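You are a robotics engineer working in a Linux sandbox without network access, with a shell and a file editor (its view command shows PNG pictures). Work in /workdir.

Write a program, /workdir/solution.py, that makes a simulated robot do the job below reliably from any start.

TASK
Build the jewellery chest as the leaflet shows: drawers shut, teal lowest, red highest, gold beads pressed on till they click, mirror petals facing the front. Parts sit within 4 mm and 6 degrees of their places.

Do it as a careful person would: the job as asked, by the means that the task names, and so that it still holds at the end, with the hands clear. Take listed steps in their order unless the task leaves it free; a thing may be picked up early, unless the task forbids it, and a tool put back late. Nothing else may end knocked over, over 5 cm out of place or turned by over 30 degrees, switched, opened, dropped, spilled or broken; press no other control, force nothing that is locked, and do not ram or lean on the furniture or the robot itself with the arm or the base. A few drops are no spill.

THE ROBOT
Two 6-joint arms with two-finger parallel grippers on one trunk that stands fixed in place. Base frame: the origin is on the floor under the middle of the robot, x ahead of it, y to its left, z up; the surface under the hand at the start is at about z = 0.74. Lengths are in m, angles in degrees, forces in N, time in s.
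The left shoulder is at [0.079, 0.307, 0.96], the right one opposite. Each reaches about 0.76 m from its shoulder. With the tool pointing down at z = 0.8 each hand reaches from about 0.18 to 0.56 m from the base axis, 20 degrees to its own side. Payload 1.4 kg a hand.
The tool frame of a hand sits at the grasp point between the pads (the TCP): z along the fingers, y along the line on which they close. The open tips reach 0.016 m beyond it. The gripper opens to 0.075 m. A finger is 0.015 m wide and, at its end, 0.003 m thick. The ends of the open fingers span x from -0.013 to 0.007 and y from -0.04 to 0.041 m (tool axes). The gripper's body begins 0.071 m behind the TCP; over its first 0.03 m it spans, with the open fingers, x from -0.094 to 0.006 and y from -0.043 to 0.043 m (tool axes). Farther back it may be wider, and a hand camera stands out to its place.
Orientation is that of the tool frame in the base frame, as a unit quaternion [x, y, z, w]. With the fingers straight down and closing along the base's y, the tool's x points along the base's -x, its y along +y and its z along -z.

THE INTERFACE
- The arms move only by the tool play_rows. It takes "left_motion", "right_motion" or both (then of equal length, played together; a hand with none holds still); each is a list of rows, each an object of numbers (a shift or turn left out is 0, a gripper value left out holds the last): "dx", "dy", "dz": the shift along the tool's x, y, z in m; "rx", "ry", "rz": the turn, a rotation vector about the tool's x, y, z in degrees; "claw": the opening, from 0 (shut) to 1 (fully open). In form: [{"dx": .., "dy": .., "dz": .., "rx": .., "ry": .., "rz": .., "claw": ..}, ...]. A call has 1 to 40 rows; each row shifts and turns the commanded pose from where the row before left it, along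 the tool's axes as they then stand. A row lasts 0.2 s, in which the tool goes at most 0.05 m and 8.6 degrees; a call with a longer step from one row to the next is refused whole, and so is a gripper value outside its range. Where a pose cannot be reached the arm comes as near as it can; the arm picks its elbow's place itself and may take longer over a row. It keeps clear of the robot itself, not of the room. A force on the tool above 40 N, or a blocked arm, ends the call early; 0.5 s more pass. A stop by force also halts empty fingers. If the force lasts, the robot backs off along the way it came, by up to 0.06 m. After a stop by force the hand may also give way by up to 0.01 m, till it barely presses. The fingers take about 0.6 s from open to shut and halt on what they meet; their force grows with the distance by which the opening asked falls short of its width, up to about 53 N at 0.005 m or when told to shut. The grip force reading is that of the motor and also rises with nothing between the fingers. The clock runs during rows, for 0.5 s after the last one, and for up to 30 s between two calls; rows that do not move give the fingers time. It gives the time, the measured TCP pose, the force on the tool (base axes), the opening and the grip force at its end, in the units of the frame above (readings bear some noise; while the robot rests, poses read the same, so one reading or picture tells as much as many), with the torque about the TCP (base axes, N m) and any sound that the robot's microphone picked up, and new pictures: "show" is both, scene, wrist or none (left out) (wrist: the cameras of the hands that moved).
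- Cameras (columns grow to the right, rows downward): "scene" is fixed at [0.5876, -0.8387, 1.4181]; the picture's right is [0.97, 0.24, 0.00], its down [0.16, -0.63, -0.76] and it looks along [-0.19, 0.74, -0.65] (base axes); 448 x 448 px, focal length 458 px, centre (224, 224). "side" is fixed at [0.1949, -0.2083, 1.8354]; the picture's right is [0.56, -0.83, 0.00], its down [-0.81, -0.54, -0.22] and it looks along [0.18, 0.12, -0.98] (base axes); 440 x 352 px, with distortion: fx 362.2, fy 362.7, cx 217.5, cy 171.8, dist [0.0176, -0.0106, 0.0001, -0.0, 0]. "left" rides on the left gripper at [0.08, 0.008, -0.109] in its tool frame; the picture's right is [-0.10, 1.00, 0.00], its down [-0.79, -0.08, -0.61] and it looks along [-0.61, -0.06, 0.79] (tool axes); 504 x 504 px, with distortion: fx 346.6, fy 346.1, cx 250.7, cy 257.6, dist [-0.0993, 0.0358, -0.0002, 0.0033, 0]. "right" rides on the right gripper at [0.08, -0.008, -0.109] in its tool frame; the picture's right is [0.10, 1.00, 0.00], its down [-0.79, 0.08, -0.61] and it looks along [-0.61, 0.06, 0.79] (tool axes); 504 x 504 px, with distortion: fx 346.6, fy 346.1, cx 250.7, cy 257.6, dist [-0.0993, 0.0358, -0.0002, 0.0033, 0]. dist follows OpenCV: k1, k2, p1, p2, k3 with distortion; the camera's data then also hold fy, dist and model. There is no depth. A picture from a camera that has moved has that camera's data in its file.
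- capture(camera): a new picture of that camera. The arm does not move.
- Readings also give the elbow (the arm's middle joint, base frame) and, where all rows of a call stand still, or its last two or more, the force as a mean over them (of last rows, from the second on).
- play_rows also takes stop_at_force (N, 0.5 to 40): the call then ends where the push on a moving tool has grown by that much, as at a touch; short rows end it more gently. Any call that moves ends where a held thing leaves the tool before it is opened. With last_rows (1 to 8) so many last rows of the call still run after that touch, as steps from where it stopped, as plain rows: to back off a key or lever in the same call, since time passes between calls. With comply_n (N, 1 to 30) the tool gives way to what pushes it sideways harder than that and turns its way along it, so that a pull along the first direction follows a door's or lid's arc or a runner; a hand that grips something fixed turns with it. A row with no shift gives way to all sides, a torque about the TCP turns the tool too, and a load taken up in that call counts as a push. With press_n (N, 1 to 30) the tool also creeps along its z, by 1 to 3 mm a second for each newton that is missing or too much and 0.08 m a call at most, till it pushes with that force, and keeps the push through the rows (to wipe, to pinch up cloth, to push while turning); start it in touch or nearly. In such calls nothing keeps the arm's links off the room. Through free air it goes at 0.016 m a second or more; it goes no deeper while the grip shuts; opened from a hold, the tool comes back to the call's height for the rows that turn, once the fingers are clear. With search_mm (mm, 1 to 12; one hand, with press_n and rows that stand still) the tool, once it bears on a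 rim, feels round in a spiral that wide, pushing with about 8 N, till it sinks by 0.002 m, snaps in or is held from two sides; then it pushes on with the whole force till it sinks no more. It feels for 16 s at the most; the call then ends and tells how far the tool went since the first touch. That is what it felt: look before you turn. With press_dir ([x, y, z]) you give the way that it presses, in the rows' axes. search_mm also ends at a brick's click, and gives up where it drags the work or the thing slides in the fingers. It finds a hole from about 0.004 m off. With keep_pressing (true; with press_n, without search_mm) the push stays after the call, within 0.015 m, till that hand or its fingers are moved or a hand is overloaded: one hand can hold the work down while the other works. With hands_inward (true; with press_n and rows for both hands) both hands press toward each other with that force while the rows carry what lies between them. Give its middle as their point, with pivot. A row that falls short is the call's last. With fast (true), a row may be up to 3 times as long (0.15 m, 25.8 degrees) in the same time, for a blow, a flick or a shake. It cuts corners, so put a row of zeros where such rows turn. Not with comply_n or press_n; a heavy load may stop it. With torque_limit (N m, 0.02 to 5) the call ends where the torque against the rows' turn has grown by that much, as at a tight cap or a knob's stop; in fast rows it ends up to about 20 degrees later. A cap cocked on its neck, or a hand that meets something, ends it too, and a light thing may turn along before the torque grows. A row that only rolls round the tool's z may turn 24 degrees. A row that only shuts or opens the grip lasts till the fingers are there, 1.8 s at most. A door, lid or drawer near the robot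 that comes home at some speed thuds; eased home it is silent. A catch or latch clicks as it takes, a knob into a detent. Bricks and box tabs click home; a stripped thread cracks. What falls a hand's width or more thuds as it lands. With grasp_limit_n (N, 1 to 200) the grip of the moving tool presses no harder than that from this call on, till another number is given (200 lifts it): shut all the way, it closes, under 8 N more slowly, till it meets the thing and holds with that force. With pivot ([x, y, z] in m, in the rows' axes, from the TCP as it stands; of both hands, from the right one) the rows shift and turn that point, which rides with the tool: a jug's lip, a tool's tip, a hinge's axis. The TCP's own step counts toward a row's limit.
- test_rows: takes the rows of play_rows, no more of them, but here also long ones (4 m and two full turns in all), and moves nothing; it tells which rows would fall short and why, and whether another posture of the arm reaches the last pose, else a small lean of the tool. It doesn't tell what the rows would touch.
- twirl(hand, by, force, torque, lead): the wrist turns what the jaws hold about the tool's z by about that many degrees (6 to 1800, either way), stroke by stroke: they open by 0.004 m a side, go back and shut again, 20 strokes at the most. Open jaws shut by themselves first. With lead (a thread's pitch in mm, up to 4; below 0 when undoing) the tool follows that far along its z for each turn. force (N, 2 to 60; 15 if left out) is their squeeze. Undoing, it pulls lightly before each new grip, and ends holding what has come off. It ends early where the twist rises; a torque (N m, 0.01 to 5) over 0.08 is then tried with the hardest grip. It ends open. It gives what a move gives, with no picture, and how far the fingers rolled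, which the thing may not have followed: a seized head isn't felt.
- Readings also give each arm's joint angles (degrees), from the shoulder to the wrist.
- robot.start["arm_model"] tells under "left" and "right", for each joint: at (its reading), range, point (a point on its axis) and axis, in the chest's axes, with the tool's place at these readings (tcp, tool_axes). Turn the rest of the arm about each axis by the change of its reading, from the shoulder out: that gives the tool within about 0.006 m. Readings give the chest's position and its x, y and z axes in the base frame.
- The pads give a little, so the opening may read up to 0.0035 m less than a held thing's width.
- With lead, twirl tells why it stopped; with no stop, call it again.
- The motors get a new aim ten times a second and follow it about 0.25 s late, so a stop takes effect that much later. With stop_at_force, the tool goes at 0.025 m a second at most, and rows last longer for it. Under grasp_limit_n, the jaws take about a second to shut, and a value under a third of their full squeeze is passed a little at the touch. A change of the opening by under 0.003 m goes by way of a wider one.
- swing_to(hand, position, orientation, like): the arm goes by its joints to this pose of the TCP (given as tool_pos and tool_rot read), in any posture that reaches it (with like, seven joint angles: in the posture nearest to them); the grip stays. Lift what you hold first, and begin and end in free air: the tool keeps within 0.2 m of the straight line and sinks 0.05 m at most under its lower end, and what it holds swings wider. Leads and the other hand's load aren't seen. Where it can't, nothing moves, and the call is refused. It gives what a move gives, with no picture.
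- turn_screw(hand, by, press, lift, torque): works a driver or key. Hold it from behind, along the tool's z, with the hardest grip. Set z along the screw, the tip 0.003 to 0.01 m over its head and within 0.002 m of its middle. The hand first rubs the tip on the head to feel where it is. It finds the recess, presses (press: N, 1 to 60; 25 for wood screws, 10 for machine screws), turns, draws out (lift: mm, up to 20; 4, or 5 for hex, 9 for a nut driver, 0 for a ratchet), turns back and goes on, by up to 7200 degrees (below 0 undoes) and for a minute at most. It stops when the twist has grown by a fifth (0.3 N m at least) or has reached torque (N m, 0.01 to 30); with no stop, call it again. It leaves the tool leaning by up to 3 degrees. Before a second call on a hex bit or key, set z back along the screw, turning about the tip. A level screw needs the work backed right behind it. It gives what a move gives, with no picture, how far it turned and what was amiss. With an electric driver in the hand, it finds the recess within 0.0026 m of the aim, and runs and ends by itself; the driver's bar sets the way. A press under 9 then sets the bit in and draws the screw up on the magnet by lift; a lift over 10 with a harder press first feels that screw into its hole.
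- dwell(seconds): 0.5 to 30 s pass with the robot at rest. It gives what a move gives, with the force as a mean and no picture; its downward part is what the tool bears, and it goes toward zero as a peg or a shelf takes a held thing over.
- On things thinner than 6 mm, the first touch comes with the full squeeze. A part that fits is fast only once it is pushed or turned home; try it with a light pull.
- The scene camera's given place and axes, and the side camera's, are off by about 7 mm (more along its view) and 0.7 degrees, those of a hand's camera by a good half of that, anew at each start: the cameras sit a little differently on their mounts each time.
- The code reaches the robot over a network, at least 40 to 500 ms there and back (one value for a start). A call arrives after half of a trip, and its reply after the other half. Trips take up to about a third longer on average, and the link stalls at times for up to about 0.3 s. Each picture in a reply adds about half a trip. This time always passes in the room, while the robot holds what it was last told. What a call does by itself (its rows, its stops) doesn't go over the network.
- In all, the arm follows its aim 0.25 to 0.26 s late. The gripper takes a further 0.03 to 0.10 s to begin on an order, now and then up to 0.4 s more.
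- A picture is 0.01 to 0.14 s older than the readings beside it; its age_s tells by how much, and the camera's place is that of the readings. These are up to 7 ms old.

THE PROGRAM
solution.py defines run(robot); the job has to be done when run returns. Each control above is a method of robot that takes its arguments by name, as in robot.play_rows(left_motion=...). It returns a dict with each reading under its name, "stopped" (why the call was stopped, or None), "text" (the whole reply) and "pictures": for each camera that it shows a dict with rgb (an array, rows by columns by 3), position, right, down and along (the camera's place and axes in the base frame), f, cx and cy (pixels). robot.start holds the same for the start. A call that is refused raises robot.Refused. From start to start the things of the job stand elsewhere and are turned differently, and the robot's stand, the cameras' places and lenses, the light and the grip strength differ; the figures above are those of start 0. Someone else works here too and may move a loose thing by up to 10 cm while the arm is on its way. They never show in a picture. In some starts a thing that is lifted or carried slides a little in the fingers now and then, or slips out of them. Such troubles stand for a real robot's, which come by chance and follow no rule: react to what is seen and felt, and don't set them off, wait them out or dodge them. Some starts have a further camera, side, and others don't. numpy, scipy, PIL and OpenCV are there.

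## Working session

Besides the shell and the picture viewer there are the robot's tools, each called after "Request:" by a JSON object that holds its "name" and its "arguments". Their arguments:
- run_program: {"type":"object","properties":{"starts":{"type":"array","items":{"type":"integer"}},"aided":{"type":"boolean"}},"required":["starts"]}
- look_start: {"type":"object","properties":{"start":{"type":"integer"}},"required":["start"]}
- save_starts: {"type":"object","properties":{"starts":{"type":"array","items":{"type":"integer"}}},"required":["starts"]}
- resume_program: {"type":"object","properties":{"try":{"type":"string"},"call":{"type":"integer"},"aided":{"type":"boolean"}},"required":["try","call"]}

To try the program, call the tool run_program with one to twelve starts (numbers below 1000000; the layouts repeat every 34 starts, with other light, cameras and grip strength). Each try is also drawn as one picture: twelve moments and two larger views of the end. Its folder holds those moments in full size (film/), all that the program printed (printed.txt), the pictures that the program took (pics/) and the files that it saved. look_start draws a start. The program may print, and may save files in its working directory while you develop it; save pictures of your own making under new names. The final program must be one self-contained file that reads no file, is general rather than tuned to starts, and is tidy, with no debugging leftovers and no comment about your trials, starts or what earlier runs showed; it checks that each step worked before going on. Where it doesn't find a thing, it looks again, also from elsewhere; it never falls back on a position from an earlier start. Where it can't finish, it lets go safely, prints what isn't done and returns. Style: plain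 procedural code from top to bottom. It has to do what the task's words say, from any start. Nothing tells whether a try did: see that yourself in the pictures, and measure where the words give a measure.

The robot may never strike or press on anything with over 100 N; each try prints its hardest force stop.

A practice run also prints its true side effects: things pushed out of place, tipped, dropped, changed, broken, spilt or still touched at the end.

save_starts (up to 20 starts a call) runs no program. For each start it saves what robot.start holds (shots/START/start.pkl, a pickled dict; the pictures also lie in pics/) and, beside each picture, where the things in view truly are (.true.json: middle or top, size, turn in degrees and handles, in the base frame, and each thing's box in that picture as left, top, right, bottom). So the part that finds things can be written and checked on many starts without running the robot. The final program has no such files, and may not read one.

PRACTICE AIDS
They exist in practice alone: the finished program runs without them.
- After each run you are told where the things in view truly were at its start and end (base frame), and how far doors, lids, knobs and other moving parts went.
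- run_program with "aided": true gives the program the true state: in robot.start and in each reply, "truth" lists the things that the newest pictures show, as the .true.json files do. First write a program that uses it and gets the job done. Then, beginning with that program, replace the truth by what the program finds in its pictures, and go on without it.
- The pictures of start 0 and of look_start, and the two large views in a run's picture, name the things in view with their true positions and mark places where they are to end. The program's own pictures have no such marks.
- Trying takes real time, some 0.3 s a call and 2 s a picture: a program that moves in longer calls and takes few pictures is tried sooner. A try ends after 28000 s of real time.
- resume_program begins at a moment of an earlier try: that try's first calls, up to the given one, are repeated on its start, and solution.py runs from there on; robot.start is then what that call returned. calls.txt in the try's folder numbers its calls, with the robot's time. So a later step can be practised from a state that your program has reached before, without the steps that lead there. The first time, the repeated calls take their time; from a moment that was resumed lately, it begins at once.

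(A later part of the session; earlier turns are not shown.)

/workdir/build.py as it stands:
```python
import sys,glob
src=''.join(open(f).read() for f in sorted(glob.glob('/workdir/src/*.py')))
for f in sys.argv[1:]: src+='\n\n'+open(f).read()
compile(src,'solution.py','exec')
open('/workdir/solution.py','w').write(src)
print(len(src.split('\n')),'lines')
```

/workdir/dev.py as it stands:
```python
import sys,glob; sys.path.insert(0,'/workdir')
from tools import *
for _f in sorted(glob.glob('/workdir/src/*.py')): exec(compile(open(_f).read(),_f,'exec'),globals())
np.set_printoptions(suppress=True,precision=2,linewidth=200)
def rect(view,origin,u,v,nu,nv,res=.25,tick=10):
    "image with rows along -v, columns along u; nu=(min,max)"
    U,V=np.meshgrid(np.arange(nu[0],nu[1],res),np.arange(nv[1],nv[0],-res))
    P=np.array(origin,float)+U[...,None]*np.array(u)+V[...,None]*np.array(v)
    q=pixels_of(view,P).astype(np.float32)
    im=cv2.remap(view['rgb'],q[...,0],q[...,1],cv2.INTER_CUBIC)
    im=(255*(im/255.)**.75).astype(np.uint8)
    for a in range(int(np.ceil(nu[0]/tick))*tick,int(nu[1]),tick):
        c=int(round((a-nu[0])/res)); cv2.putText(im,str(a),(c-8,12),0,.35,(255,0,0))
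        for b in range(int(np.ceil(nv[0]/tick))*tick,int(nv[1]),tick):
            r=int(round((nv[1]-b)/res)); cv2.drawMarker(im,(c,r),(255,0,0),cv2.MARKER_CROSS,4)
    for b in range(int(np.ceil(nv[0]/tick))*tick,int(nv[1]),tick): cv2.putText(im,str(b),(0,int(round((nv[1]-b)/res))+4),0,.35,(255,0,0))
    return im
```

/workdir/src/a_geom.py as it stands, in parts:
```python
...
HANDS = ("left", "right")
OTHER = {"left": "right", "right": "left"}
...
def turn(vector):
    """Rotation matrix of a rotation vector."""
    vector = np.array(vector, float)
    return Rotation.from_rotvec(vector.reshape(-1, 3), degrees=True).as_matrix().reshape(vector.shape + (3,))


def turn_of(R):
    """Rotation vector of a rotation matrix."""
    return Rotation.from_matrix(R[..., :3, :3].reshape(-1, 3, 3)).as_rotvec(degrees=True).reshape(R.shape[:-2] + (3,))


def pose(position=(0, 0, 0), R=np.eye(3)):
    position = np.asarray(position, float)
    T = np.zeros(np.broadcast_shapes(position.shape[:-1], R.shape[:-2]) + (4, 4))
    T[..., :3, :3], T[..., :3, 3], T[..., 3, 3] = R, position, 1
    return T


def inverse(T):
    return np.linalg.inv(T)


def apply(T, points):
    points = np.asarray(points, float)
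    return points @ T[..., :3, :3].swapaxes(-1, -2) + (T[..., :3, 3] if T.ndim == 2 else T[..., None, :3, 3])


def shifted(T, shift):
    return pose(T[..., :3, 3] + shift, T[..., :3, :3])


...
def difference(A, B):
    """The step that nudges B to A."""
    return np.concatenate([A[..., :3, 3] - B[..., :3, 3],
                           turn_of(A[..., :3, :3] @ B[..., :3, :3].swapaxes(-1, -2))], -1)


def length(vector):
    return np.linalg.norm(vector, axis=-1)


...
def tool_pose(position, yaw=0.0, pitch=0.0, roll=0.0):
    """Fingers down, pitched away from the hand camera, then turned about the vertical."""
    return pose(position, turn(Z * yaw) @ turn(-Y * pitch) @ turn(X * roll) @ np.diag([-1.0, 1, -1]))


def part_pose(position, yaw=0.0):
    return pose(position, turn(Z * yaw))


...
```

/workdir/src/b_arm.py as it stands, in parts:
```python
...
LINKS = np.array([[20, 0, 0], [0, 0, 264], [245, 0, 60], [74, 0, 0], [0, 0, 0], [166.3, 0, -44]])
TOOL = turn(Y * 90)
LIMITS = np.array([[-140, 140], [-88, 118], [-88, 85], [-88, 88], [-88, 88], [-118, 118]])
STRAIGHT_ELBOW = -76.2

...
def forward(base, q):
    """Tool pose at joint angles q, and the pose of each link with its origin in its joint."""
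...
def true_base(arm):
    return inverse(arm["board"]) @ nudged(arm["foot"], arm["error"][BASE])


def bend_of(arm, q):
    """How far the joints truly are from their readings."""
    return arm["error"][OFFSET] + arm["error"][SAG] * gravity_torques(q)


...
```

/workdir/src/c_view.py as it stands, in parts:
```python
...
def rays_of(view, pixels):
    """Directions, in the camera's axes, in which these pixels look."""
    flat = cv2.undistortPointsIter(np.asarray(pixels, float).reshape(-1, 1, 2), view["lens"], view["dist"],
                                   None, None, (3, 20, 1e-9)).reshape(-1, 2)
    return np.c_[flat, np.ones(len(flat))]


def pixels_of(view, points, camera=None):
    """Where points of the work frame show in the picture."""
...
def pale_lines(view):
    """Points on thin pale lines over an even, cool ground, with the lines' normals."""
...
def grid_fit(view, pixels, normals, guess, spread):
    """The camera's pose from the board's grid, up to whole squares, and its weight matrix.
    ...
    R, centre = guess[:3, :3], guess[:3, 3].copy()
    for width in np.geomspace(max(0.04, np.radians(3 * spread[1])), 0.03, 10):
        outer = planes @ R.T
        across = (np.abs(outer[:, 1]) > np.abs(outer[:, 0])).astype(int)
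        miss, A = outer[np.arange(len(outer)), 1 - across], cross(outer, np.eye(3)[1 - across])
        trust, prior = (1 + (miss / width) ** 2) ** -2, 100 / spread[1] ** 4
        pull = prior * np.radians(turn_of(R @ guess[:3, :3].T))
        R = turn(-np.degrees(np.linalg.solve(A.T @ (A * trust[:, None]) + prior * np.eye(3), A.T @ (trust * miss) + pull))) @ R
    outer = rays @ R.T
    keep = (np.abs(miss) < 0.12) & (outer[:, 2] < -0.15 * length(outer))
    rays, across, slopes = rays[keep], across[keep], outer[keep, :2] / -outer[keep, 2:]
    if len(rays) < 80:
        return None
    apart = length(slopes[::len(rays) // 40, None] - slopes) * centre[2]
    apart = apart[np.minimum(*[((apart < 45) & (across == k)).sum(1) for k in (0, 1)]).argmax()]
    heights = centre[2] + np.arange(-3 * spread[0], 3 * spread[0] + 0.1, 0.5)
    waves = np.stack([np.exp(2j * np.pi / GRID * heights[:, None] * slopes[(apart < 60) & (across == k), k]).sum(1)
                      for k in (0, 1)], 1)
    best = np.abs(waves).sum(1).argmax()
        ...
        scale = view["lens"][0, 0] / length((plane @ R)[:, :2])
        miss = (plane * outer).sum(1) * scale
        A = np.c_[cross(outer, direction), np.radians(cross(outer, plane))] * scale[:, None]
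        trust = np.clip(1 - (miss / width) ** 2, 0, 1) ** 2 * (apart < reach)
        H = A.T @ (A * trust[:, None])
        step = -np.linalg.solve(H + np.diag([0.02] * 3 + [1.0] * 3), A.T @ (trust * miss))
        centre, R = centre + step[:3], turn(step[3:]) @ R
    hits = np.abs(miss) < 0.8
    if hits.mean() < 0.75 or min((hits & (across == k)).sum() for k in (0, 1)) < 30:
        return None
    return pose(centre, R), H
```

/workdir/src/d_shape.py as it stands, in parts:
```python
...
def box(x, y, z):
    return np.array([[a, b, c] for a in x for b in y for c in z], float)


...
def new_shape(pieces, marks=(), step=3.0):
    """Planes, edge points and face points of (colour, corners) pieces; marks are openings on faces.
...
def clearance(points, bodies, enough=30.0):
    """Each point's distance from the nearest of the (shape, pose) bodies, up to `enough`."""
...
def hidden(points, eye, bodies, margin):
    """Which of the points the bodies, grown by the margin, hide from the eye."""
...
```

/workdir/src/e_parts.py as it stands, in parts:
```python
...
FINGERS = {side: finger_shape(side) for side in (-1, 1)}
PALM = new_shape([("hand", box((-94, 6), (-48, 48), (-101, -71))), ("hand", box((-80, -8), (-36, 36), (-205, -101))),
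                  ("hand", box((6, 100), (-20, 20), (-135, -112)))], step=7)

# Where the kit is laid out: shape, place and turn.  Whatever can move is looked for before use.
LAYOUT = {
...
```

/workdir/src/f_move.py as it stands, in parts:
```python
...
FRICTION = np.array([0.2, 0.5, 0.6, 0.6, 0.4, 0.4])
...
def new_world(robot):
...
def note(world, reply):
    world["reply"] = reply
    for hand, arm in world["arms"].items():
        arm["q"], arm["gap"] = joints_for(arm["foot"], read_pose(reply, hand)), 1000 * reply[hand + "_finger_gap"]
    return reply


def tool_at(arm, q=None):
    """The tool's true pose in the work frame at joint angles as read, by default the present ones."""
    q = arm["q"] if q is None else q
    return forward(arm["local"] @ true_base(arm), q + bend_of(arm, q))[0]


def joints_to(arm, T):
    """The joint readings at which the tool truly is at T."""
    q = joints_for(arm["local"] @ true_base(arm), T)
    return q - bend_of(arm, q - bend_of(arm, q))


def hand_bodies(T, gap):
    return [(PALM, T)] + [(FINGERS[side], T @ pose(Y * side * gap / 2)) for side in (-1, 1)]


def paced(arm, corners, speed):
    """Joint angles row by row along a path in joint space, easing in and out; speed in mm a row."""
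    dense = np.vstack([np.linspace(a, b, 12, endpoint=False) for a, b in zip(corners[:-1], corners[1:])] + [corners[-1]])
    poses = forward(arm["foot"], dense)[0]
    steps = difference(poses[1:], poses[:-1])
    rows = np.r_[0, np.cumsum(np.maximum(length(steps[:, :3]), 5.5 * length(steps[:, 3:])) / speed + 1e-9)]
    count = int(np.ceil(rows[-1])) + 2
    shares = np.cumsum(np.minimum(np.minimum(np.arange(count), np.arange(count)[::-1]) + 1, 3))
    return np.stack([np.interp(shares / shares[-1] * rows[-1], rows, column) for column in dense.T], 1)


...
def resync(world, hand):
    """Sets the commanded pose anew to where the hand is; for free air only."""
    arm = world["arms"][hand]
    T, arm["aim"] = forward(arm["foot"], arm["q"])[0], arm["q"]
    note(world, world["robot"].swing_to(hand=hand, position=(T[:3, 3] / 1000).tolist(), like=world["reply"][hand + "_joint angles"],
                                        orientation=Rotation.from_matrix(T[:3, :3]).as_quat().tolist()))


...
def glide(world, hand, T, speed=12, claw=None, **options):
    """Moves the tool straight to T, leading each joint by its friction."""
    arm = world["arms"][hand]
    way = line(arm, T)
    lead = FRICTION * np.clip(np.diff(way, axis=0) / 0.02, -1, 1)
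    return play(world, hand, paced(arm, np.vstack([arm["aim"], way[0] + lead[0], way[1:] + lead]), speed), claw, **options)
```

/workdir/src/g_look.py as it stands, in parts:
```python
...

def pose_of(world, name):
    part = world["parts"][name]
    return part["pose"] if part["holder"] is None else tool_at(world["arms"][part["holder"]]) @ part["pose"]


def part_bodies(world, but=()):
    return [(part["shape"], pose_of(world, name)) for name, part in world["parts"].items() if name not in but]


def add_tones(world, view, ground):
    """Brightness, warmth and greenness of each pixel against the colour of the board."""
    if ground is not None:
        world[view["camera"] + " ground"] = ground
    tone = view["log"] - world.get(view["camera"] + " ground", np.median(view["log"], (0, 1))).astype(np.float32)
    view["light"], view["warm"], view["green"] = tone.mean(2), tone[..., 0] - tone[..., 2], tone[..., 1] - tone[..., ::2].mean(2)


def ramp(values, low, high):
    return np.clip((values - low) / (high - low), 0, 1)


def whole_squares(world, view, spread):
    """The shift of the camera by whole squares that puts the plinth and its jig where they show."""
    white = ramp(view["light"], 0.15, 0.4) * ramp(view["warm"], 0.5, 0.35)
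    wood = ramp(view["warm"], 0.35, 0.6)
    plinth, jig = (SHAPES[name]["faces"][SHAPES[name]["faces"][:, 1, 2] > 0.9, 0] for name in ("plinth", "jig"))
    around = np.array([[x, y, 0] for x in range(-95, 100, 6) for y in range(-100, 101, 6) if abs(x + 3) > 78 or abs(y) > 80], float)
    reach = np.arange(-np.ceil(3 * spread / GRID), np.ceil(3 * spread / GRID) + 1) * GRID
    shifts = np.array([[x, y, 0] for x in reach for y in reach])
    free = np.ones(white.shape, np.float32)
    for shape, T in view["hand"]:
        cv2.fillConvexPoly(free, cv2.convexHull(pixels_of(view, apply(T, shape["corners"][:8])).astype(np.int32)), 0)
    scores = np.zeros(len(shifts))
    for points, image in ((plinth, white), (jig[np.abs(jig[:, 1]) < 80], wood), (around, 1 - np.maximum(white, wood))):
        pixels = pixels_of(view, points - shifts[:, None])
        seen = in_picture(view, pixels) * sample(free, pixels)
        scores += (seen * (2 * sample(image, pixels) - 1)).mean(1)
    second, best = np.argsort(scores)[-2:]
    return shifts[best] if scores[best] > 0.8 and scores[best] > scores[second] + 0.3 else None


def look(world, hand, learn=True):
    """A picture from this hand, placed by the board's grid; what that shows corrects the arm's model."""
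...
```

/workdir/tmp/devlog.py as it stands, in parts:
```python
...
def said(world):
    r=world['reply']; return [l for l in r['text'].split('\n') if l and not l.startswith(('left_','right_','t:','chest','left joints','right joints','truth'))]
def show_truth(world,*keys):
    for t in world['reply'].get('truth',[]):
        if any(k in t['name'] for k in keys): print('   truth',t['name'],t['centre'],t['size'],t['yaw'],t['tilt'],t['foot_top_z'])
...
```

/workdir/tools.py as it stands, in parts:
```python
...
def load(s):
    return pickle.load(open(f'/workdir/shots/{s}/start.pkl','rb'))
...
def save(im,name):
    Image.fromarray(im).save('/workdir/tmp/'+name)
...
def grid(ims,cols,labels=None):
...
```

View /workdir/tmp/a.png

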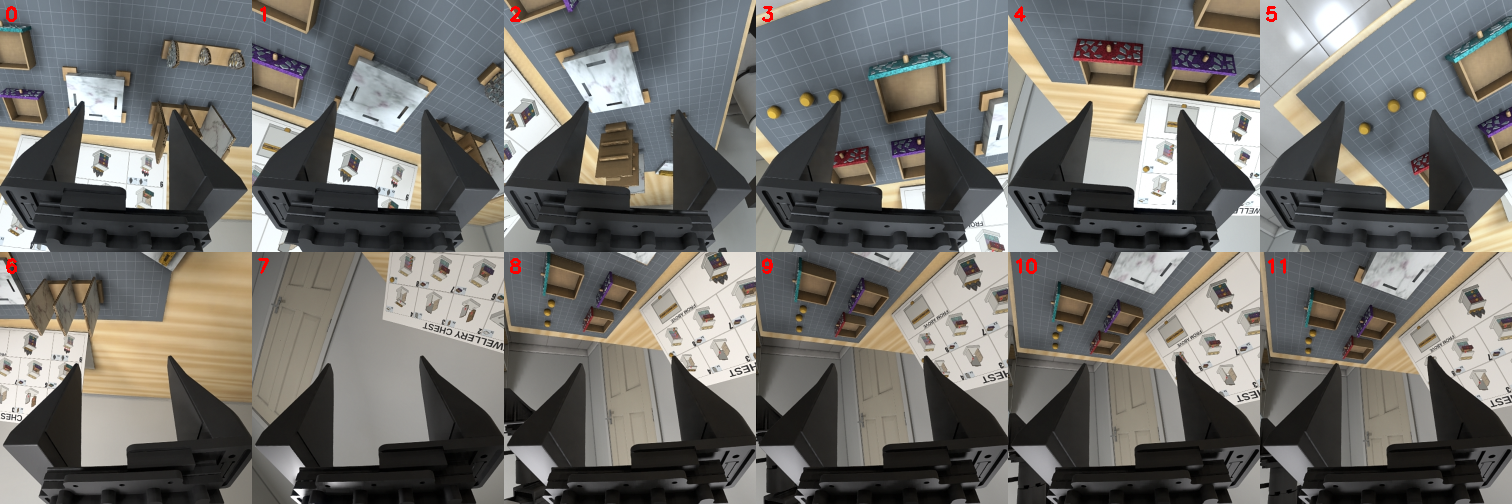

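```bash
cd /workdir; python - <<'E'
s=open('/workdir/src/e_parts.py').read()
s=s.replace('''# Where the kit is laid out''','''FOREARM = new_shape([("hand", np.vstack([box((-35, 30), (-36, 36), (-35, 75)), box((215, 280), (-36, 36), (25, 95))]))], step=9)
WRIST = new_shape([("hand", box((0, 108), (-36, 36), (-35, 92)))], step=8)
TRUNK = new_shape([("hand", box((-200, 110), (-120, 120), (-300, 60)))], step=50)
TABLE = new_shape([("card", box((-230, 500), (-700, 700), (-60, 0))),
                   ("card", np.vstack([box((122, 390), (-340, 340), (0,)), box((240, 330), (-340, 340), (262,))]))], step=100)

# Where the kit is laid out''')
open('/workdir/src/e_parts.py','w').write(s)
s=open('/workdir/src/g_look.py').read()
a=s.index('def pose_of'); b=s.index('def add_tones')
s=s[:a]+s[b:]
s+='''

def viewpoint(world, hand, targets, heading=None, steep=55, distance=190, but=()):
    """Joint angles from which this hand's camera sees the points, as nearly from the wished side as may be."""
    arm, targets = world["arms"][hand], np.atleast_2d(np.asarray(targets, float))
    middle, base = targets.mean(0), true_base(arm)[:3, 3]
    if heading is None:
        heading = np.degrees(np.arctan2(middle[1] - base[1], middle[0] - base[0]))
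    azimuth, elevation, far, aside, above = (each.ravel() for each in np.meshgrid(
        heading + np.arange(-90, 91, 15), np.arange(5, 90, 10), distance * np.array([1, 1.2, 1.45, 1.8, 2.2]), (-20, 0, 20), (16, 25)))
    towards = (turn(azimuth[:, None] * Z) @ turn(elevation[:, None] * Y))[..., 0]
    tools = pose(R=turn((azimuth + aside)[:, None] * Z) @ turn((elevation - above - 52)[:, None] * Y) @ tool_pose((0, 0, 0))[:3, :3])
    eyes = middle - far[:, None] * towards
    q = joints_to(arm, shifted(tools, eyes - (tools @ arm["camera"])[:, :3, 3]))
    cost = (abs(azimuth - heading) / 30 + abs(elevation - steep) / 20 + 5 * np.log(far / distance) + abs(aside) / 30 + above / 30
            + np.maximum(12 - joint_margin(arm, q), 0) / 8)
    usable = np.nonzero(joint_margin(arm, q) > 2)[0]
    best, screens = None, part_bodies(world, but) + arm_bodies(world, OTHER[hand], with_part=False)
    for i in usable[np.argsort(cost[usable])][:400]:
        if best is not None and cost[i] > best[0]:
            break
        total = cost[i] + 8 * hidden(targets, eyes[i], screens, -0.5).mean()
        if (best is None or total < best[0]) and room(world, hand, q[[i]])[0] > 22:
            best = total, q[i]
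    return None if best is None else best[1]
'''
open('/workdir/src/g_look.py','w').write(s)
s=open('/workdir/src/f_move.py').read()
s=s.replace('''def paced(arm''','''def pose_of(world, name):
    part = world["parts"][name]
    return part["pose"] if part["holder"] is None else tool_at(world["arms"][part["holder"]]) @ part["pose"]


def part_bodies(world, but=()):
    return [(part["shape"], pose_of(world, name)) for name, part in world["parts"].items() if name not in but]


def held_by(world, hand):
    return [name for name, part in world["parts"].items() if part["holder"] == hand]


def arm_bodies(world, hand, q=None, gap=None, with_part=True):
    arm = world["arms"][hand]
    q = arm["q"] if q is None else q
    tool, links = forward(arm["local"] @ true_base(arm), q + bend_of(arm, q))
    held = [(world["parts"][name]["shape"], tool @ world["parts"][name]["pose"]) for name in held_by(world, hand) if with_part]
    return hand_bodies(tool, arm["gap"] if gap is None else gap) + [(FOREARM, links[..., 2, :, :]), (WRIST, links[..., 3, :, :])] + held


def skin_of(bodies):
    return np.concatenate([apply(T, shape["skin"]) for shape, T in bodies], -2)


def furniture(world):
    return [(TABLE, np.eye(4))] + [(TRUNK, true_base(arm) @ pose(-Z * 70)) for arm in world["arms"].values()]


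def room(world, hand, q, gap=None, but=()):
    """How clear of everything the arm and what it holds stay, for each of these postures."""
    others = furniture(world) + part_bodies(world, held_by(world, hand) + list(but)) + arm_bodies(world, OTHER[hand], with_part=False)
    return clearance(skin_of(arm_bodies(world, hand, q, gap)), others).min(-1)


def joint_margin(arm, q):
    """Degrees to the nearest joint limit, by the readings or truly."""
    return np.min([np.minimum(each - LIMITS[:, 0], LIMITS[:, 1] - each).min(-1) for each in (q, q + bend_of(arm, q))], 0)


def paced(arm''')
s+='''

def travel(world, hand, goal, speed=32, claw=None, wanted=18):
    """Takes the arm through free air to these joint angles, by a detour where the direct way isn't clear."""
    arm, chance = world["arms"][hand], np.random.default_rng(0)
    gap, ends = max(arm["gap"], claw or 0), np.array([arm["q"], goal])
    at_ends, best = room(world, hand, ends, gap), (-np.inf, None)
    for size in np.r_[0, np.linspace(3, 40, 120)]:
        swerve = size * (chance.normal(size=(2, 6)) * (0.4, 0.4, 0.6, 0.6, 0.3, 0.3) + (0, -1, 0.4, 0.5, 0, 0))
        corners = np.vstack([ends[0], np.clip(ends + swerve, LIMITS[:, 0] + 7, LIMITS[:, 1] - 7), ends[1]]) if size else ends
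        way = paced(arm, corners, 14)
        from_ends = length(tool_at(arm, way)[:, None, :3, 3] - tool_at(arm, ends)[:, :3, 3])
        spare = (room(world, hand, way, gap) - np.minimum(wanted, (at_ends - 2 + from_ends / 6).min(1))).min()
        if spare > best[0]:
            best = spare, corners
        if spare >= 0:
            break
    if best[0] < -8:
        return False
    arm["local"] = np.eye(4)
    return play(world, hand, np.vstack([paced(arm, np.vstack([arm["aim"], best[1][1:]]), speed), goal]), claw)


def park(world, hand):
    return travel(world, hand, np.array([18 if hand == "left" else -18, -10, 0, 75, 0, 0.0]))
'''
open('/workdir/src/f_move.py','w').write(s)
s=open('/workdir/src/b_arm.py').read()
s=s.replace("[-88, 118], [-88, 85]","[-88, 118], [-54, 85]").replace("TOOL = turn(Y * 90)\nLIMITS","TOOL = turn(Y * 90)\n# The elbow is kept well bent: nearly straight, it is not where its reading says.\nLIMITS")
open('/workdir/src/b_arm.py','w').write(s)
E
cat > src/j_survey.py <<'E'


# ---------------------------------------------------------------- getting one's bearings

def look_at(world, hand, targets, **wishes):
    goal = viewpoint(world, hand, targets, **wishes)
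    return look(world, hand) if goal is not None and travel(world, hand, goal) else None


def survey(world):
    """Finds the board with each hand's camera, and takes a first measure of each arm's errors."""
    for hand in HANDS:
        resync(world, hand)
    for hand in ("right", "left"):
        arm, other, side = world["arms"][hand], world["arms"][OTHER[hand]], 1 if hand == "left" else -1
        park(world, OTHER[hand])
        for x, y in ((0, 0), (0, 120 * side), (-60, -100 * side), (60, 0), (-60, 220 * side)):
            if not arm["sightings"]:
                look_at(world, hand, (x, y, 0), steep=55, distance=330)
        if not arm["sightings"]:
            return False
        if not other["sightings"]:
            for k in (12, 13, 17):
                other["usual"][k] = other["error"][k] = arm["error"][k]
            other["spread"][12:14] = 20
            other["doubt"] = np.diag(other["spread"] ** 2)
        look_at(world, hand, (0, 0, 22), heading=-70 * side, steep=55, distance=230)
        look_at(world, hand, (0, 0, 22), heading=0, steep=40, distance=220)
    return True
E
cat > tmp/fake.py <<'E'
exec(open('/workdir/dev.py').read())
import time
def fake_world(org=(503,-150,748)):
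    class R: start=load(0)
    w=new_world(R)
    for a in w['arms'].values(): a['board']=pose(org)
    return w
E
cat > tmp/t11.py <<'E'
exec(open('/workdir/tmp/fake.py').read())
def play(world,hand,aims,claw=None,**o):
    a=world['arms'][hand]; a['aim']=a['q']=aims[-1]; print('  rows',len(aims),end=' '); return True
for org in ((503,-150,748),(553,-150,748),(453,-100,748),(553,100,748)):
  w=fake_world(org); print(org,len(skin_of(arm_bodies(w,'left'))))
  for h in ('right','left'):
    t=time.time(); print(park(w,OTHER[h]),tool_at(w['arms'][OTHER[h]])[:3,3]+org); side=1 if h=='left' else -1
    for tg,k in (((0,0,0),dict(distance=330)),((0,0,22),dict(heading=-70*side,distance=230)),((0,0,22),dict(heading=0,steep=40,distance=220))):
        q=viewpoint(w,h,tg,**k); t1=time.time(); ok=travel(w,h,q); print(h,q,(tool_at(w['arms'][h])@w['arms'][h]['camera'])[:3,3],ok,round(t1-t,2),round(time.time()-t1,2)); t=time.time()
E
python tmp/t11.py
```

```text
(503, -150, 748) 1214
  rows 9 True [ 312.23  382.13 1082.58]
  rows 8 right [19.81 21.9  -1.98 56.27 -0.25  1.09] [-179.3   -60.72  270.15] True 2.06 0.03
  rows 12 right [ 16.96  39.48 -15.72  57.5   10.41 -52.3 ] [ -45.15 -123.98  210.24] True 0.08 0.02
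  rows 16 right [ 25.11  21.27  22.74  14.64 -13.45  21.47] [-180.29   -0.04  148.04] True 0.07 0.03
  rows 16 True [ 312.54 -381.88 1082.58]
  rows 21 left [-46.29  45.32 -33.68  54.35   0.32  -0.75] [-163.72  166.27  233.17] True 1.89 0.05
  rows 9 left [-39.9   47.65 -23.05  26.36 -19.74  23.33] [-64.47 177.07 153.75] True 0.17 0.03
  rows 13 left [-53.03  55.03 -35.76  34.23  24.47 -30.15] [-174.08   46.66  148.02] True 0.15 0.05
(553, -150, 748) 1214
  rows 9 True [ 312.23  382.13 1082.58]
  rows 9 right [ 17.9   33.12 -18.78  61.79  -0.23   0.97] [-181.09  -55.1   270.15] True 1.93 0.02
  rows 13 right [ 15.27  53.43 -40.49  68.56  10.64 -54.01] [ -45.12 -123.97  210.23] True 0.15 0.03
  rows 16 right [ 20.12  38.95 -10.24  38.6   -7.78  18.65] [-155.61   -0.02  177.4 ] True 0.16 0.04
  rows 16 True [ 312.54 -381.88 1082.58]
  rows 21 left [-43.2   48.5  -41.13  49.52   0.42  -0.67] [-172.35  157.29  233.17] True 2.05 0.03
  rows 6 left [-40.    54.56 -35.19  28.42 -10.04  11.28] [-108.08  154.35  153.75] True 0.17 0.03
  rows 13 left [-55.88  65.22 -41.08  28.02  41.6  -41.59] [-212.52    0.03   78.77] True 0.16 0.05
(453, -100, 748) 1214
  rows 9 True [ 312.23  382.13 1082.58]
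  rows 9 right [28.16 16.07  5.93 54.23 -0.27  1.18] [-168.71  -85.87  270.15] True 2.19 0.01
  rows 11 right [ 25.53  32.52  -4.21  51.52   9.12 -43.7 ] [ -45.16 -123.99  210.24] True 0.09 0.03
  rows 16 right [ 35.95  18.33  26.5   16.6  -18.78  31.33] [-180.29   -0.05  148.04] True 0.12 0.04
  rows 16 True [ 312.54 -381.88 1082.58]
  rows 19 left [-46.36  46.53 -41.12  70.68   0.19  -0.82] [-132.66  134.98  270.15] True 2.07 0.03
  rows 8 left [-42.86  48.1  -27.77  47.98 -10.34  25.28] [-55.64 152.84 184.46] True 0.13 0.03
  rows 16 left [-54.93  50.09 -26.33  44.76  26.64 -50.05] [-180.23    0.03  148.02] True 0.13 0.05
(553, 100, 748) 1214
  rows 9 True [ 312.23  382.13 1082.58]
  rows 14 right [ 39.92  46.49 -35.97  55.47  -0.35   0.81] [-181.19 -147.03  233.17] True 1.89 0.04
  rows 10 right [ 32.13  51.15 -30.11  32.42  24.38 -30.01] [ -64.46 -177.06  153.75] True 0.15 0.02
  rows 16 right [ 49.69  58.9  -36.63  35.52 -31.54  40.79] [-199.41   -0.02  114.81] True 0.18 0.04
  rows 24 True [ 312.54 -381.88 1082.58]
  rows 15 left [-22.99  37.48 -25.62  64.25   0.2   -0.87] [-175.4    71.15  270.15] True 2.1 0.02
  rows 12 left [-19.4   52.78 -42.32  64.21 -16.94  48.49] [-45.11 123.96 210.23] True 0.17 0.03
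  rows 16 left [-28.23  34.35   2.44  22.45  15.01 -24.22] [-180.28    0.03  148.03] True 0.18 0.04
```

```bash
cd /workdir; sed -i 's/look_at(world, hand, (x, y, 0), steep=55/look_at(world, hand, (x, y, 22), steep=55/' src/j_survey.py; cat > tmp/exp6.py <<'E'
def go(world,hand,T,claw=None):
    arm=world['arms'][hand]; q=joints_to(arm,T)
    if joint_margin(arm,q)<0: print('LIMIT',hand,q); return False
    ok=travel(world,hand,q,claw=claw)
    if not ok: print('travel failed',said(world))
    return ok
def run(robot):
    world=new_world(robot); print(survey(world)); L,R=(world['arms'][h] for h in HANDS)
    def err(arm,T): return difference(tool_at(arm),T)
    park(world,'left')
    for h,T in (('right',tool_pose((0,-44,150),0,40)),('left',tool_pose((0,44,170),0,45)),('left',tool_pose((37,0,170),-90,70))):
        arm=world['arms'][h]
        if h=='left': park(world,'right')
        for mode in ('integrate','dither','uni'):
            if not(go(world,h,shifted(T,(-20,0,30))) and go(world,h,T)): continue
            want=joints_to(arm,T); print(h,mode,want,err(arm,T))
            sense=np.where(joints_to(arm,shifted(T,-5*Z))-want>-0.01,1,-1); aim=want+(sense*FRICTION if mode=='uni' else 0)
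            for k in range(4):
                if mode=='integrate': aim=aim+want-arm['q']; play(world,h,[aim,aim])
                if mode=='dither':
                    if k: aim=aim+want-arm['q']
                    play(world,h,[aim+FRICTION*a*(-1)**i for i,a in enumerate(np.linspace(2,.5,16))]+[aim])
                if mode=='uni':
                    if k: aim=aim+want-arm['q']
                    play(world,h,[aim-a*sense*FRICTION for a in (2.8,2.8,1,.6,.3,.1,0)])
                print('   ',err(arm,T),'q',arm['q']-want,'lag',arm['aim']-arm['q'])
            note(world,robot.dwell(seconds=3)); print('   dwell',err(arm,T))
            for k in range(1,4):
                Tk=shifted(T,-7*k*Z); play(world,h,np.linspace(arm['aim'],arm['aim']+joints_to(arm,Tk)-joints_to(arm,shifted(Tk,7*Z)),5)[1:]); print('   down',err(arm,Tk))
        look(world,h)
    # fingers seen from the side
    go(world,'left',tool_pose((-130,40,70),0,0)); look(world,'left')
    go(world,'right',tool_pose((-130,-70,90),90,30)); look(world,'right')
    play(world,'left',[L['aim']]*3,0); look(world,'left'); look(world,'right')
    go(world,'left',tool_pose((-130,40,70),40,0)); look(world,'left'); look(world,'right')
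    go(world,'left',tool_pose((-130,60,90),-90,0)); look(world,'left'); look(world,'right')
    go(world,'right',tool_pose((-130,-160,150),90,45)); look(world,'right')
    go(world,'left',tool_pose((-130,50,70),0,0),claw=75); look(world,'left'); look(world,'right')
    for h in HANDS: print(h,world['arms'][h]['error'],'\n',np.sqrt(np.diag(world['arms'][h]['doubt'])))
E
python build.py tmp/exp6.py tmp/devlog.py
```

```text
837 lines
```

Request:
{"name": "run_program", "arguments": {"starts": [0]}}

```text
start 0: the program ran to its end; ended at 115 s after 66 calls; force stops 0; side effects: none; picture: runs/010_start0/film.png
truly, at the start (base frame, m): chest side panel middle [0.53, -0.018, 0.816], turned 0.0 degrees; chest side panel middle [0.53, 0.04, 0.816], turned 0.0 degrees; chest back panel middle [0.53, 0.101, 0.816], turned 0.0 degrees; marble chest top middle [0.409, 0.253, 0.759], turned -28.0 degrees; teal chest drawer middle [0.403, -0.315, 0.765], turned -90.0 degrees; purple chest drawer middle [0.533, -0.315, 0.765], turned -90.0 degrees; red chest drawer middle [0.533, -0.445, 0.765], turned -90.0 degrees; tall crest petal middle [0.391, -0.016, 0.791], turned 0.0 degrees; short crest petal middle [0.39, 0.042, 0.779], turned 0.0 degrees; short crest petal middle [0.39, 0.1, 0.779], turned 0.0 degrees; gold drawer bead middle [0.395, -0.415, 0.755], turned -90.0 degrees; gold drawer bead middle [0.389, -0.456, 0.755], turned -72.0 degrees; gold drawer bead middle [0.395, -0.515, 0.755], turned -90.0 degrees; grey project board middle [0.455, -0.15, 0.753], turned -90.0 degrees; marble chest plinth middle [0.503, -0.15, 0.759], turned -90.0 degrees
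truly, at the end (base frame, m): chest side panel middle [0.53, -0.018, 0.816], turned 0.0 degrees; chest side panel middle [0.53, 0.04, 0.816], turned 0.0 degrees; chest back panel middle [0.53, 0.101, 0.816], turned 0.0 degrees; marble chest top middle [0.409, 0.253, 0.759], turned -28.0 degrees; teal chest drawer middle [0.403, -0.315, 0.765], turned -90.0 degrees; purple chest drawer middle [0.533, -0.315, 0.765], turned -90.0 degrees; red chest drawer middle [0.533, -0.445, 0.765], turned -90.0 degrees; tall crest petal middle [0.391, -0.016, 0.791], turned 0.0 degrees; short crest petal middle [0.39, 0.042, 0.779], turned 0.0 degrees; short crest petal middle [0.39, 0.1, 0.779], turned 0.0 degrees; gold drawer bead middle [0.395, -0.415, 0.755], turned -90.0 degrees; gold drawer bead middle [0.389, -0.456, 0.755], turned -72.0 degrees; gold drawer bead middle [0.395, -0.515, 0.755], turned -90.0 degrees; grey project board middle [0.455, -0.15, 0.753], turned -90.0 degrees; marble chest plinth middle [0.503, -0.15, 0.759], turned -90.0 degrees; chest leaflet middle [0.755, -0.167, 0.873], turned -94.0 degrees
07  0.11 -0.04 -0.19] lag [-0.2   0.29 -0.08  0.06  0.43  0.22]
    [ 0.08 -1.   -0.41 -0.   -0.09 -0.13] q [-0.11 -0.04  0.16 -0.2  -0.04 -0.  ] lag [-0.08  0.33 -0.24  0.26  0.47  0.23]
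    [ 0.78  0.    0.27  0.28 -0.09 -0.28] q [-0.08  0.05 -0.12 -0.04  0.07  0.31] lag [ 0.    0.28 -0.12  0.3   0.4  -0.08]
   dwell [ 0.68 -0.1  -0.03  0.29 -0.09 -0.28]
   down [-0.07  0.54  0.37  0.27  0.16 -0.28]
   down [ 0.4   0.52  1.02  0.2   0.04 -0.42]
   down [ 0.87  0.6   0.31  0.2   0.14 -0.42]
 look#6 right True [-0.22 -0.5  -0.41  0.02 -0.13  0.  ] tool [  0.53 -43.6  129.43]
LIMIT left [-48.98  67.67 -81.02  69.5   31.86 -34.11]
LIMIT left [-48.98  67.67 -81.02  69.5   31.86 -34.11]
LIMIT left [-48.98  67.67 -81.02  69.5   31.86 -34.11]
 look#7 left False None tool [-196.25  537.47  349.44]
LIMIT left [-33.28  65.92 -55.81  27.15 -52.24  31.88]
LIMIT left [-33.28  65.92 -55.81  27.15 -52.24  31.88]
LIMIT left [-33.28  65.92 -55.81  27.15 -52.24  31.88]
 look#8 left False None tool [-196.25  537.47  349.44]
LIMIT left [ -47.92   79.74 -102.67   90.72   -0.42  -42.15]
 look#9 left False None tool [-196.25  537.47  349.43]
 look#10 right True [-0.17 -3.56  1.43  0.21 -0.04 -0.23] tool [-128.04  -72.33   89.78]
 look#11 left False None tool [-197.59  536.29  348.95]
 look#12 right False None tool [-128.15  -72.42   89.68]
LIMIT left [-46.68  79.21 -80.81  91.41  -0.42 -80.9 ]
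 look#13 left False None tool [-197.59  536.29  348.95]
 look#14 right False None tool [-128.15  -72.33   89.68]
LIMIT left [-52.94  77.37 -97.88  93.02  -0.44  42.84]
 look#15 left False None tool [-197.59  536.29  348.95]
 look#16 right False None tool [-128.16  -72.33   89.68]
 look#17 right False None tool [-132.8  -159.65  148.27]
LIMIT left [-47.22  79.61 -96.78  90.9   -0.42 -41.45]
 look#18 left False None tool [-197.6   536.3   348.93]
 look#19 right False None tool [-132.79 -159.65  148.27]
left [  0.12  -0.19  -0.39  -4.43  -0.78  -5.17   0.     0.07   0.07   0.3    0.91   0.   -25.64 152.46   0.29   0.35  -1.29   0.46  -0.48   1.47   1.16  -0.33   0.06  -0.08] 
 [0.64 0.62 0.73 0.66 0.27 0.39 0.   0.03 0.06 0.29 0.43 0.   2.67 2.81 4.86 0.38 0.42 0.68 1.7  1.28 1.82 0.21 0.16 0.29]
right [  0.17  -0.05   0.19   2.42  -1.58   1.6    0.     0.04   0.1    0.31   0.87   0.    10.14 146.56  -1.39  -0.22  -0.95   0.75  -1.25  -0.98  -2.32   0.24  -0.24   0.04] 
 [0.64 0.54 0.5  0.41 0.2  0.39 0.   0.03 0.06 0.22 0.47 0.   1.91 1.86 3.17 0.21 0.36 0.67 1.08 0.92 1.78 0.14 0.1  0.29]
```

```bash
cd /workdir; head -95 runs/010_start0/printed.txt | cut -c1-200
```

```text
 look#0 right True [  0. 140.   0.   0.   0.   0.] tool [-74.01  99.44 211.71]
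 look#1 right True [0. 0. 0. 0. 0. 0.] tool [-16.33 -20.03 123.66]
 look#2 right True [-0.75 -1.24 -0.38  0.03  0.07 -0.05] tool [-41.01   6.07 105.18]
 look#3 left True [-20. -20.   0.   0.   0.   0.] tool [-97.01  67.54 198.43]
 look#4 left True [ 0.76 -1.18  1.06 -0.11 -0.1  -0.28] tool [-27.84  49.7  130.69]
 look#5 left True [-0.45  1.66 -2.57  0.07  0.32  0.17] tool [-62.98  -5.68 109.8 ]
True
right integrate [15.74 17.49 20.02 10.9  -8.51 11.66] [-2.53 -0.28  0.13 -0.02  0.16 -0.13]
    [ 0.57  0.27 -0.07  0.02  0.05 -0.24] q [ 0.05  0.18 -0.3   0.21 -0.15  0.25] lag [-0.13  0.23 -0.09 -0.42  0.27 -0.44]
    [ 1.17  0.49  0.39  0.02 -0.04  0.12] q [-0.    0.18 -0.35  0.11  0.08 -0.09] lag [-0.12  0.05  0.26 -0.53  0.19 -0.35]
    [ 0.4   0.37 -1.14  0.02 -0.19  0.12] q [ 0.03  0.08  0.24 -0.53  0.03 -0.09] lag [-0.15 -0.03  0.02 -0.01  0.15 -0.26]
    [ 0.49  0.28 -1.11  0.02 -0.08  0.12] q [-0.    0.15  0.09 -0.34  0.08 -0.1 ] lag [-0.15 -0.18 -0.06  0.33  0.08 -0.16]
   dwell [ 0.49  0.18 -1.12  0.02 -0.08  0.12]
   down [ 0.82 -0.31  2.49  0.07 -0.19  0.01]
   down [ 0.28 -0.05  2.86  0.03 -0.09  0.12]
   down [ 0.85  0.23  3.1   0.03 -0.2   0.12]
right dither [15.74 17.49 20.02 10.9  -8.51 11.66] [-3.03  0.96 -1.02 -0.11  0.41  0.08]
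    [-0.62  0.43 -2.03 -0.06  0.27 -0.03] q [ 0.09  0.24  0.    0.05 -0.06  0.1 ] lag [-0.09 -0.24 -0.   -0.05  0.06 -0.1 ]
    [ 1.76 -1.04  2.12  0.11 -0.29 -0.1 ] q [-0.22 -0.07 -0.31  0.06  0.1  -0.08] lag [ 0.13 -0.17  0.31 -0.11 -0.04 -0.02]
    [-1.21  0.52 -1.28 -0.1   0.05  0.08] q [ 0.15 -0.05  0.31 -0.18 -0.1   0.  ] lag [-0.01 -0.12 -0.    0.07  0.06 -0.02]
    [-0.02  0.75 -0.31  0.05 -0.05  0.01] q [ 0.09  0.03  0.02 -0.1  -0.02  0.09] lag [-0.11 -0.15 -0.02  0.17  0.08 -0.11]
   dwell [-0.12  0.75 -0.31  0.05 -0.05  0.01]
   down [-0.65  1.89  2.18  0.12 -0.2   0.16]
   down [ 0.1   0.81  2.93  0.06 -0.31  0.01]
   down [ 0.78  1.09  3.16  0.06 -0.46  0.01]
right uni [15.74 17.49 20.02 10.9  -8.51 11.66] [-3.    1.05 -1.95 -0.03  0.15 -0.13]
    [-1.88  1.48 -4.46  0.19  0.15 -0.06] q [ 0.22  0.18  0.75 -0.77  0.    0.37] lag [-0.02  0.32 -0.15  0.17  0.4   0.03]
    [-0.43  1.02 -0.18 -0.17  0.06  0.3 ] q [ 0.17  0.03 -0.07  0.11 -0.04 -0.19] lag [-0.2   0.29 -0.08  0.06  0.43  0.22]
    [ 0.08 -1.   -0.41 -0.   -0.09 -0.13] q [-0.11 -0.04  0.16 -0.2  -0.04 -0.  ] lag [-0.08  0.33 -0.24  0.26  0.47  0.23]
    [ 0.78  0.    0.27  0.28 -0.09 -0.28] q [-0.08  0.05 -0.12 -0.04  0.07  0.31] lag [ 0.    0.28 -0.12  0.3   0.4  -0.08]
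   dwell [ 0.68 -0.1  -0.03  0.29 -0.09 -0.28]
   down [-0.07  0.54  0.37  0.27  0.16 -0.28]
   down [ 0.4   0.52  1.02  0.2   0.04 -0.42]
   down [ 0.87  0.6   0.31  0.2   0.14 -0.42]
 look#6 right True [-0.22 -0.5  -0.41  0.02 -0.13  0.  ] tool [  0.53 -43.6  129.43]
LIMIT left [-48.98  67.67 -81.02  69.5   31.86 -34.11]
LIMIT left [-48.98  67.67 -81.02  69.5   31.86 -34.11]
LIMIT left [-48.98  67.67 -81.02  69.5   31.86 -34.11]
 look#7 left False None tool [-196.25  537.47  349.44]
LIMIT left [-33.28  65.92 -55.81  27.15 -52.24  31.88]
LIMIT left [-33.28  65.92 -55.81  27.15 -52.24  31.88]
LIMIT left [-33.28  65.92 -55.81  27.15 -52.24  31.88]
 look#8 left False None tool [-196.25  537.47  349.44]
LIMIT left [ -47.92   79.74 -102.67   90.72   -0.42  -42.15]
 look#9 left False None tool [-196.25  537.47  349.43]
 look#10 right True [-0.17 -3.56  1.43  0.21 -0.04 -0.23] tool [-128.04  -72.33   89.78]
 look#11 left False None tool [-197.59  536.29  348.95]
 look#12 right False None tool [-128.15  -72.42   89.68]
LIMIT left [-46.68  79.21 -80.81  91.41  -0.42 -80.9 ]
 look#13 left False None tool [-197.59  536.29  348.95]
 look#14 right False None tool [-128.15  -72.33   89.68]
LIMIT left [-52.94  77.37 -97.88  93.02  -0.44  42.84]
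 look#15 left False None tool [-197.59  536.29  348.95]
 look#16 right False None tool [-128.16  -72.33   89.68]
 look#17 right False None tool [-132.8  -159.65  148.27]
LIMIT left [-47.22  79.61 -96.78  90.9   -0.42 -41.45]
 look#18 left False None tool [-197.6   536.3   348.93]
 look#19 right False None tool [-132.79 -159.65  148.27]
left [  0.12  -0.19  -0.39  -4.43  -0.78  -5.17   0.     0.07   0.07   0.3    0.91   0.   -25.64 152.46   0.29   0.35  -1.29   0.46  -0.48   1.47   1.16  -0.33   0.06  -0.08] 
 [0.64 0.62 0.73 0.66 0.27 0.39 0.   0.03 0.06 0.29 0.43 0.   2.67 2.81 4.86 0.38 0.42 0.68 1.7  1.28 1.82 0.21 0.16 0.29]
right [  0.17  -0.05   0.19   2.42  -1.58   1.6    0.     0.04   0.1    0.31   0.87   0.    10.14 146.56  -1.39  -0.22  -0.95   0.75  -1.25  -0.98  -2.32   0.24  -0.24   0.04] 
 [0.64 0.54 0.5  0.41 0.2  0.39 0.   0.03 0.06 0.22 0.47 0.   1.91 1.86 3.17 0.21 0.36 0.67 1.08 0.92 1.78 0.14 0.1  0.29]
```

```bash
cd /workdir; cat >> dev.py <<'E'
def views(run):
    V=pickle.load(open(glob.glob(f'/workdir/runs/{run}*/views.pkl')[0],'rb'))
    for v in V: v['log']=np.log(cv2.GaussianBlur(v['rgb'].astype(np.float32),(0,0),.7)+12)
    return V
E
cat > tmp/t9.py <<'E'
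exec(open('/workdir/dev.py').read())
src=open('src/c_view.py').read().replace("    if hits.mean() < 0.75","    global DBG; DBG=(rays,miss,R,centre,R1,apart)\n    if hits.mean() < 0.75").replace("    outer = rays @ R.T\n    keep","    R1=R\n    outer = rays @ R.T\n    keep")
exec(src)
V=views('010'); ims=[];lab=[]
for i in (10,12,17):
    v=V[i]; p,n=pale_lines(v); g=v['pose']
    rays, eye = rays_of(v, p) @ g[:3, :3].T, g[:3, 3]
    spots = eye + rays * eye[2] / np.maximum(-rays[:, 2:], 0.01); k=(np.abs(spots[:, :2] - (-48, 0)) < (155, 405)).all(1)
    f=grid_fit(v,p[k],n[k],g,(2,.4))
    rays,miss,R,c,R1,ap=DBG; im=v['rgb'].copy()
    for q in p: im[int(q[1]+.5),int(q[0]+.5)]=(0,0,255)
    for q,m,a in zip(pixels_of(v,rays*100,np.eye(4)),miss,ap): im[int(q[1]+.5),int(q[0]+.5)]=(255*(a<60),255,0) if abs(m)<.8 else (255,0,255*(a<60))
    print(i,len(p),len(rays),np.mean(abs(miss)<.8),difference(pose(c,R),g),turn_of(R@R1.T))
    ims.append(im[:400]); lab.append(i)
save(grid(ims[:24],3,lab),'a.png')
E
python tmp/t9.py
```

```text
10 5167 4215 0.9774614472123369 [-0.01 -0.    0.    0.   -0.   -0.  ] [-0.   -0.01  0.01]
12 5123 4193 0.9792511328404484 [0.05 0.14 0.03 0.   0.   0.  ] [ 0.   -0.01  0.01]
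17 3419 2676 0.9865470852017937 [ 0.85  0.15 -0.03  0.13 -0.43  0.06] [ 0.13 -0.43  0.06]
```

View /workdir/tmp/a.png

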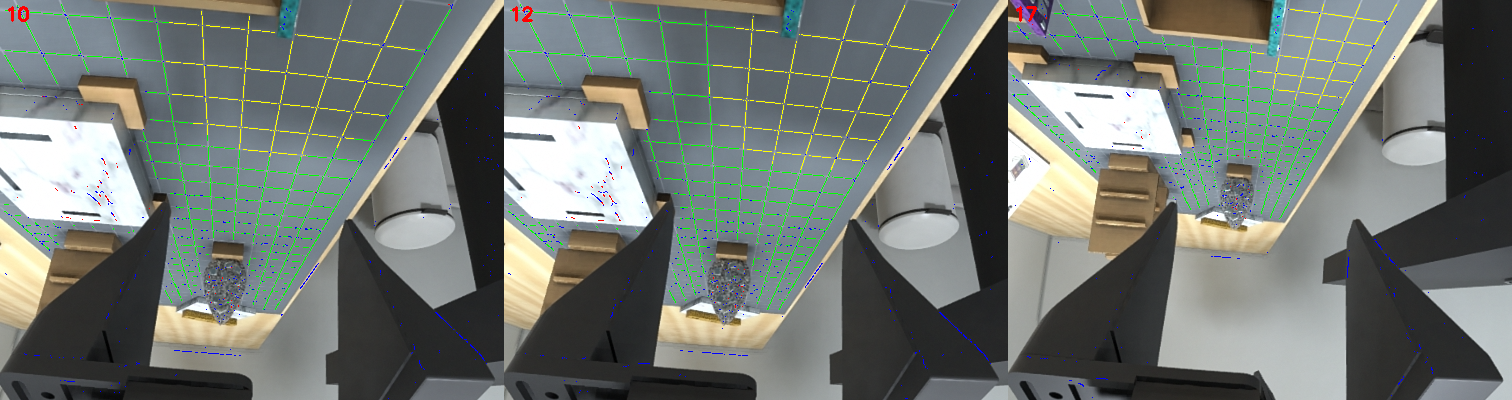

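```bash
cd /workdir; python - <<'E'
s=open('/workdir/src/e_parts.py').read()
s=s.replace('''("hand", box((-80, -8), (-36, 36), (-205, -101))),
                  ("hand", box((6, 100), (-20, 20), (-135, -112)))], step=7)''','''("hand", box((-80, -8), (-36, 36), (-205, -101)))], step=7)
MOUNT = new_shape([("hand", box((6, 100), (-20, 20), (-132, -102)))], step=6)''')
open('/workdir/src/e_parts.py','w').write(s)
s=open('/workdir/src/f_move.py').read()
s=s.replace("    return hand_bodies(tool, arm[\"gap\"] if gap is None else gap) + [(FOREARM, links[..., 2, :, :]), (WRIST, links[..., 3, :, :])] + held",
"    behind = [(MOUNT, tool), (FOREARM, links[..., 2, :, :]), (WRIST, links[..., 3, :, :])]\n    return hand_bodies(tool, arm[\"gap\"] if gap is None else gap) + behind + held")
open('/workdir/src/f_move.py','w').write(s)
E
cat > tmp/expbase.py <<'E'
def go(world,hand,T,claw=None):
    arm=world['arms'][hand]; q=joints_to(arm,T)
    if joint_margin(arm,q)<0: print('LIMIT',hand,q); return False
    ok=travel(world,hand,q,claw=claw)
    if not ok: print('travel failed',said(world))
    return ok
def err(arm,T): return difference(tool_at(arm),T)
def settle0(world,h,T,onward,tol=.5):
    arm=world['arms'][h]; want=joints_to(arm,T)
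    sense=np.where(joints_to(arm,shifted(T,5*np.array(onward)))-want>-0.01,1,-1); aim=want+sense*FRICTION*.7
    for k in range(7):
        play(world,h,np.vstack([paced(arm,np.array([arm['aim'],aim-2.8*sense*FRICTION]),15)[1:]]+[aim-a*sense*FRICTION for a in (2.8,1,.6,.3,.1,0)]))
        e=err(arm,T); print('   settle',e)
        if length(e[:3]-np.array(onward)*(e[:3]@onward))<tol and length(e[:3])<1.2 and length(e[3:])<.4: break
        aim=aim+(want-arm['q'])*(1 if k<2 else .6)
def advance(world,h,A,B,n=4,**k):
    arm=world['arms'][h]
    r=play(world,h,np.linspace(arm['aim'],arm['aim']+joints_to(arm,B)-joints_to(arm,A),n+1)[1:],**k)
    print('   adv',r,err(arm,B),world['reply'][h+'_contact_force'],arm['gap'],said(world)); return r
def grip(world,h,gap):
    arm=world['arms'][h]; play(world,h,[arm['aim']]*3,gap); print('   grip',arm['gap'],world['reply'][h+'_finger_force'],said(world))
E
cat > tmp/exp7.py <<'E'
def run(robot):
    world=new_world(robot); print(survey(world)); L,R=(world['arms'][h] for h in HANDS)
    park(world,'left')
    go(world,'right',tool_pose((-130,-30,70),0,0)); look(world,'right')
    look_at(world,'left',(-120,-30,100),heading=-90,steep=20,distance=190)
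    grip(world,'right',0); look(world,'right'); look(world,'left')
    go(world,'right',tool_pose((-130,-30,70),90,0)); look(world,'right'); look(world,'left')
    go(world,'right',tool_pose((-130,-30,70),-60,0)); look(world,'right'); look(world,'left')
    park(world,'left')
    name='first side panel'; P=world['parts'][name]; G=tool_pose((-3,0,100),0,30); T=P['pose']@G
    go(world,'right',T@pose(-Z*40),claw=30); look(world,'right'); settle0(world,'right',T@pose(-Z*25),T[:3,2]); advance(world,'right',T@pose(-Z*25),T)
    look(world,'right'); grip(world,'right',0); print(err(R,T)); look(world,'right',False)
    P.update(holder='right',pose=inverse(tool_at(R))@P['pose']); P['pose'][1]=[0,np.sign(P['pose'][1,1]),0,0]; P['pose'][:3,:3]=turn(turn_of(P['pose']))
    advance(world,'right',T,shifted(T,30*Z),6); show_truth(world,'side')
    S=part_pose((1.5,44,22)); H=inverse(P['pose'])
    go(world,'right',shifted(S,(-80,-30,40))@H); look(world,'right')
    look_at(world,'left',(-80,14,70),heading=-90,steep=30,distance=170,but=[name])
    look_at(world,'left',(-80,14,55),heading=-20,steep=20,distance=140,but=[name])
    go(world,'right',shifted(S,30*Z)@H); look(world,'right')
    look_at(world,'left',(1,44,40),heading=-30,steep=25,distance=160,but=[name])
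    settle0(world,'right',shifted(S,20*Z)@H,-Z); look(world,'right'); look(world,'left')
    settle0(world,'right',shifted(S,20*Z)@H,-Z)
    for z in (20,14,8,2,-4): advance(world,'right',shifted(S,z*Z)@H,shifted(S,(z-6)*Z)@H)
    look(world,'left'); show_truth(world,'side','plinth')
    advance(world,'right',S@H,shifted(S,-25*Z)@H,8,stop_at_force=12)
    look(world,'left'); print(err(R,S@H))
    play(world,'right',paced(R,np.array([R['aim'],joints_to(R,S@H)]),6)); print(err(R,S@H))
    advance(world,'right',S@H,shifted(S,6*Z)@H); look(world,'left'); advance(world,'right',shifted(S,6*Z)@H,shifted(S,-2*Z)@H)
    grip(world,'right',30); P.update(holder=None,pose=S); glide(world,'right',S@H@pose(-Z*45)); look(world,'right'); look(world,'left')
E
python build.py tmp/expbase.py tmp/exp7.py tmp/devlog.py
```

```text
851 lines
```

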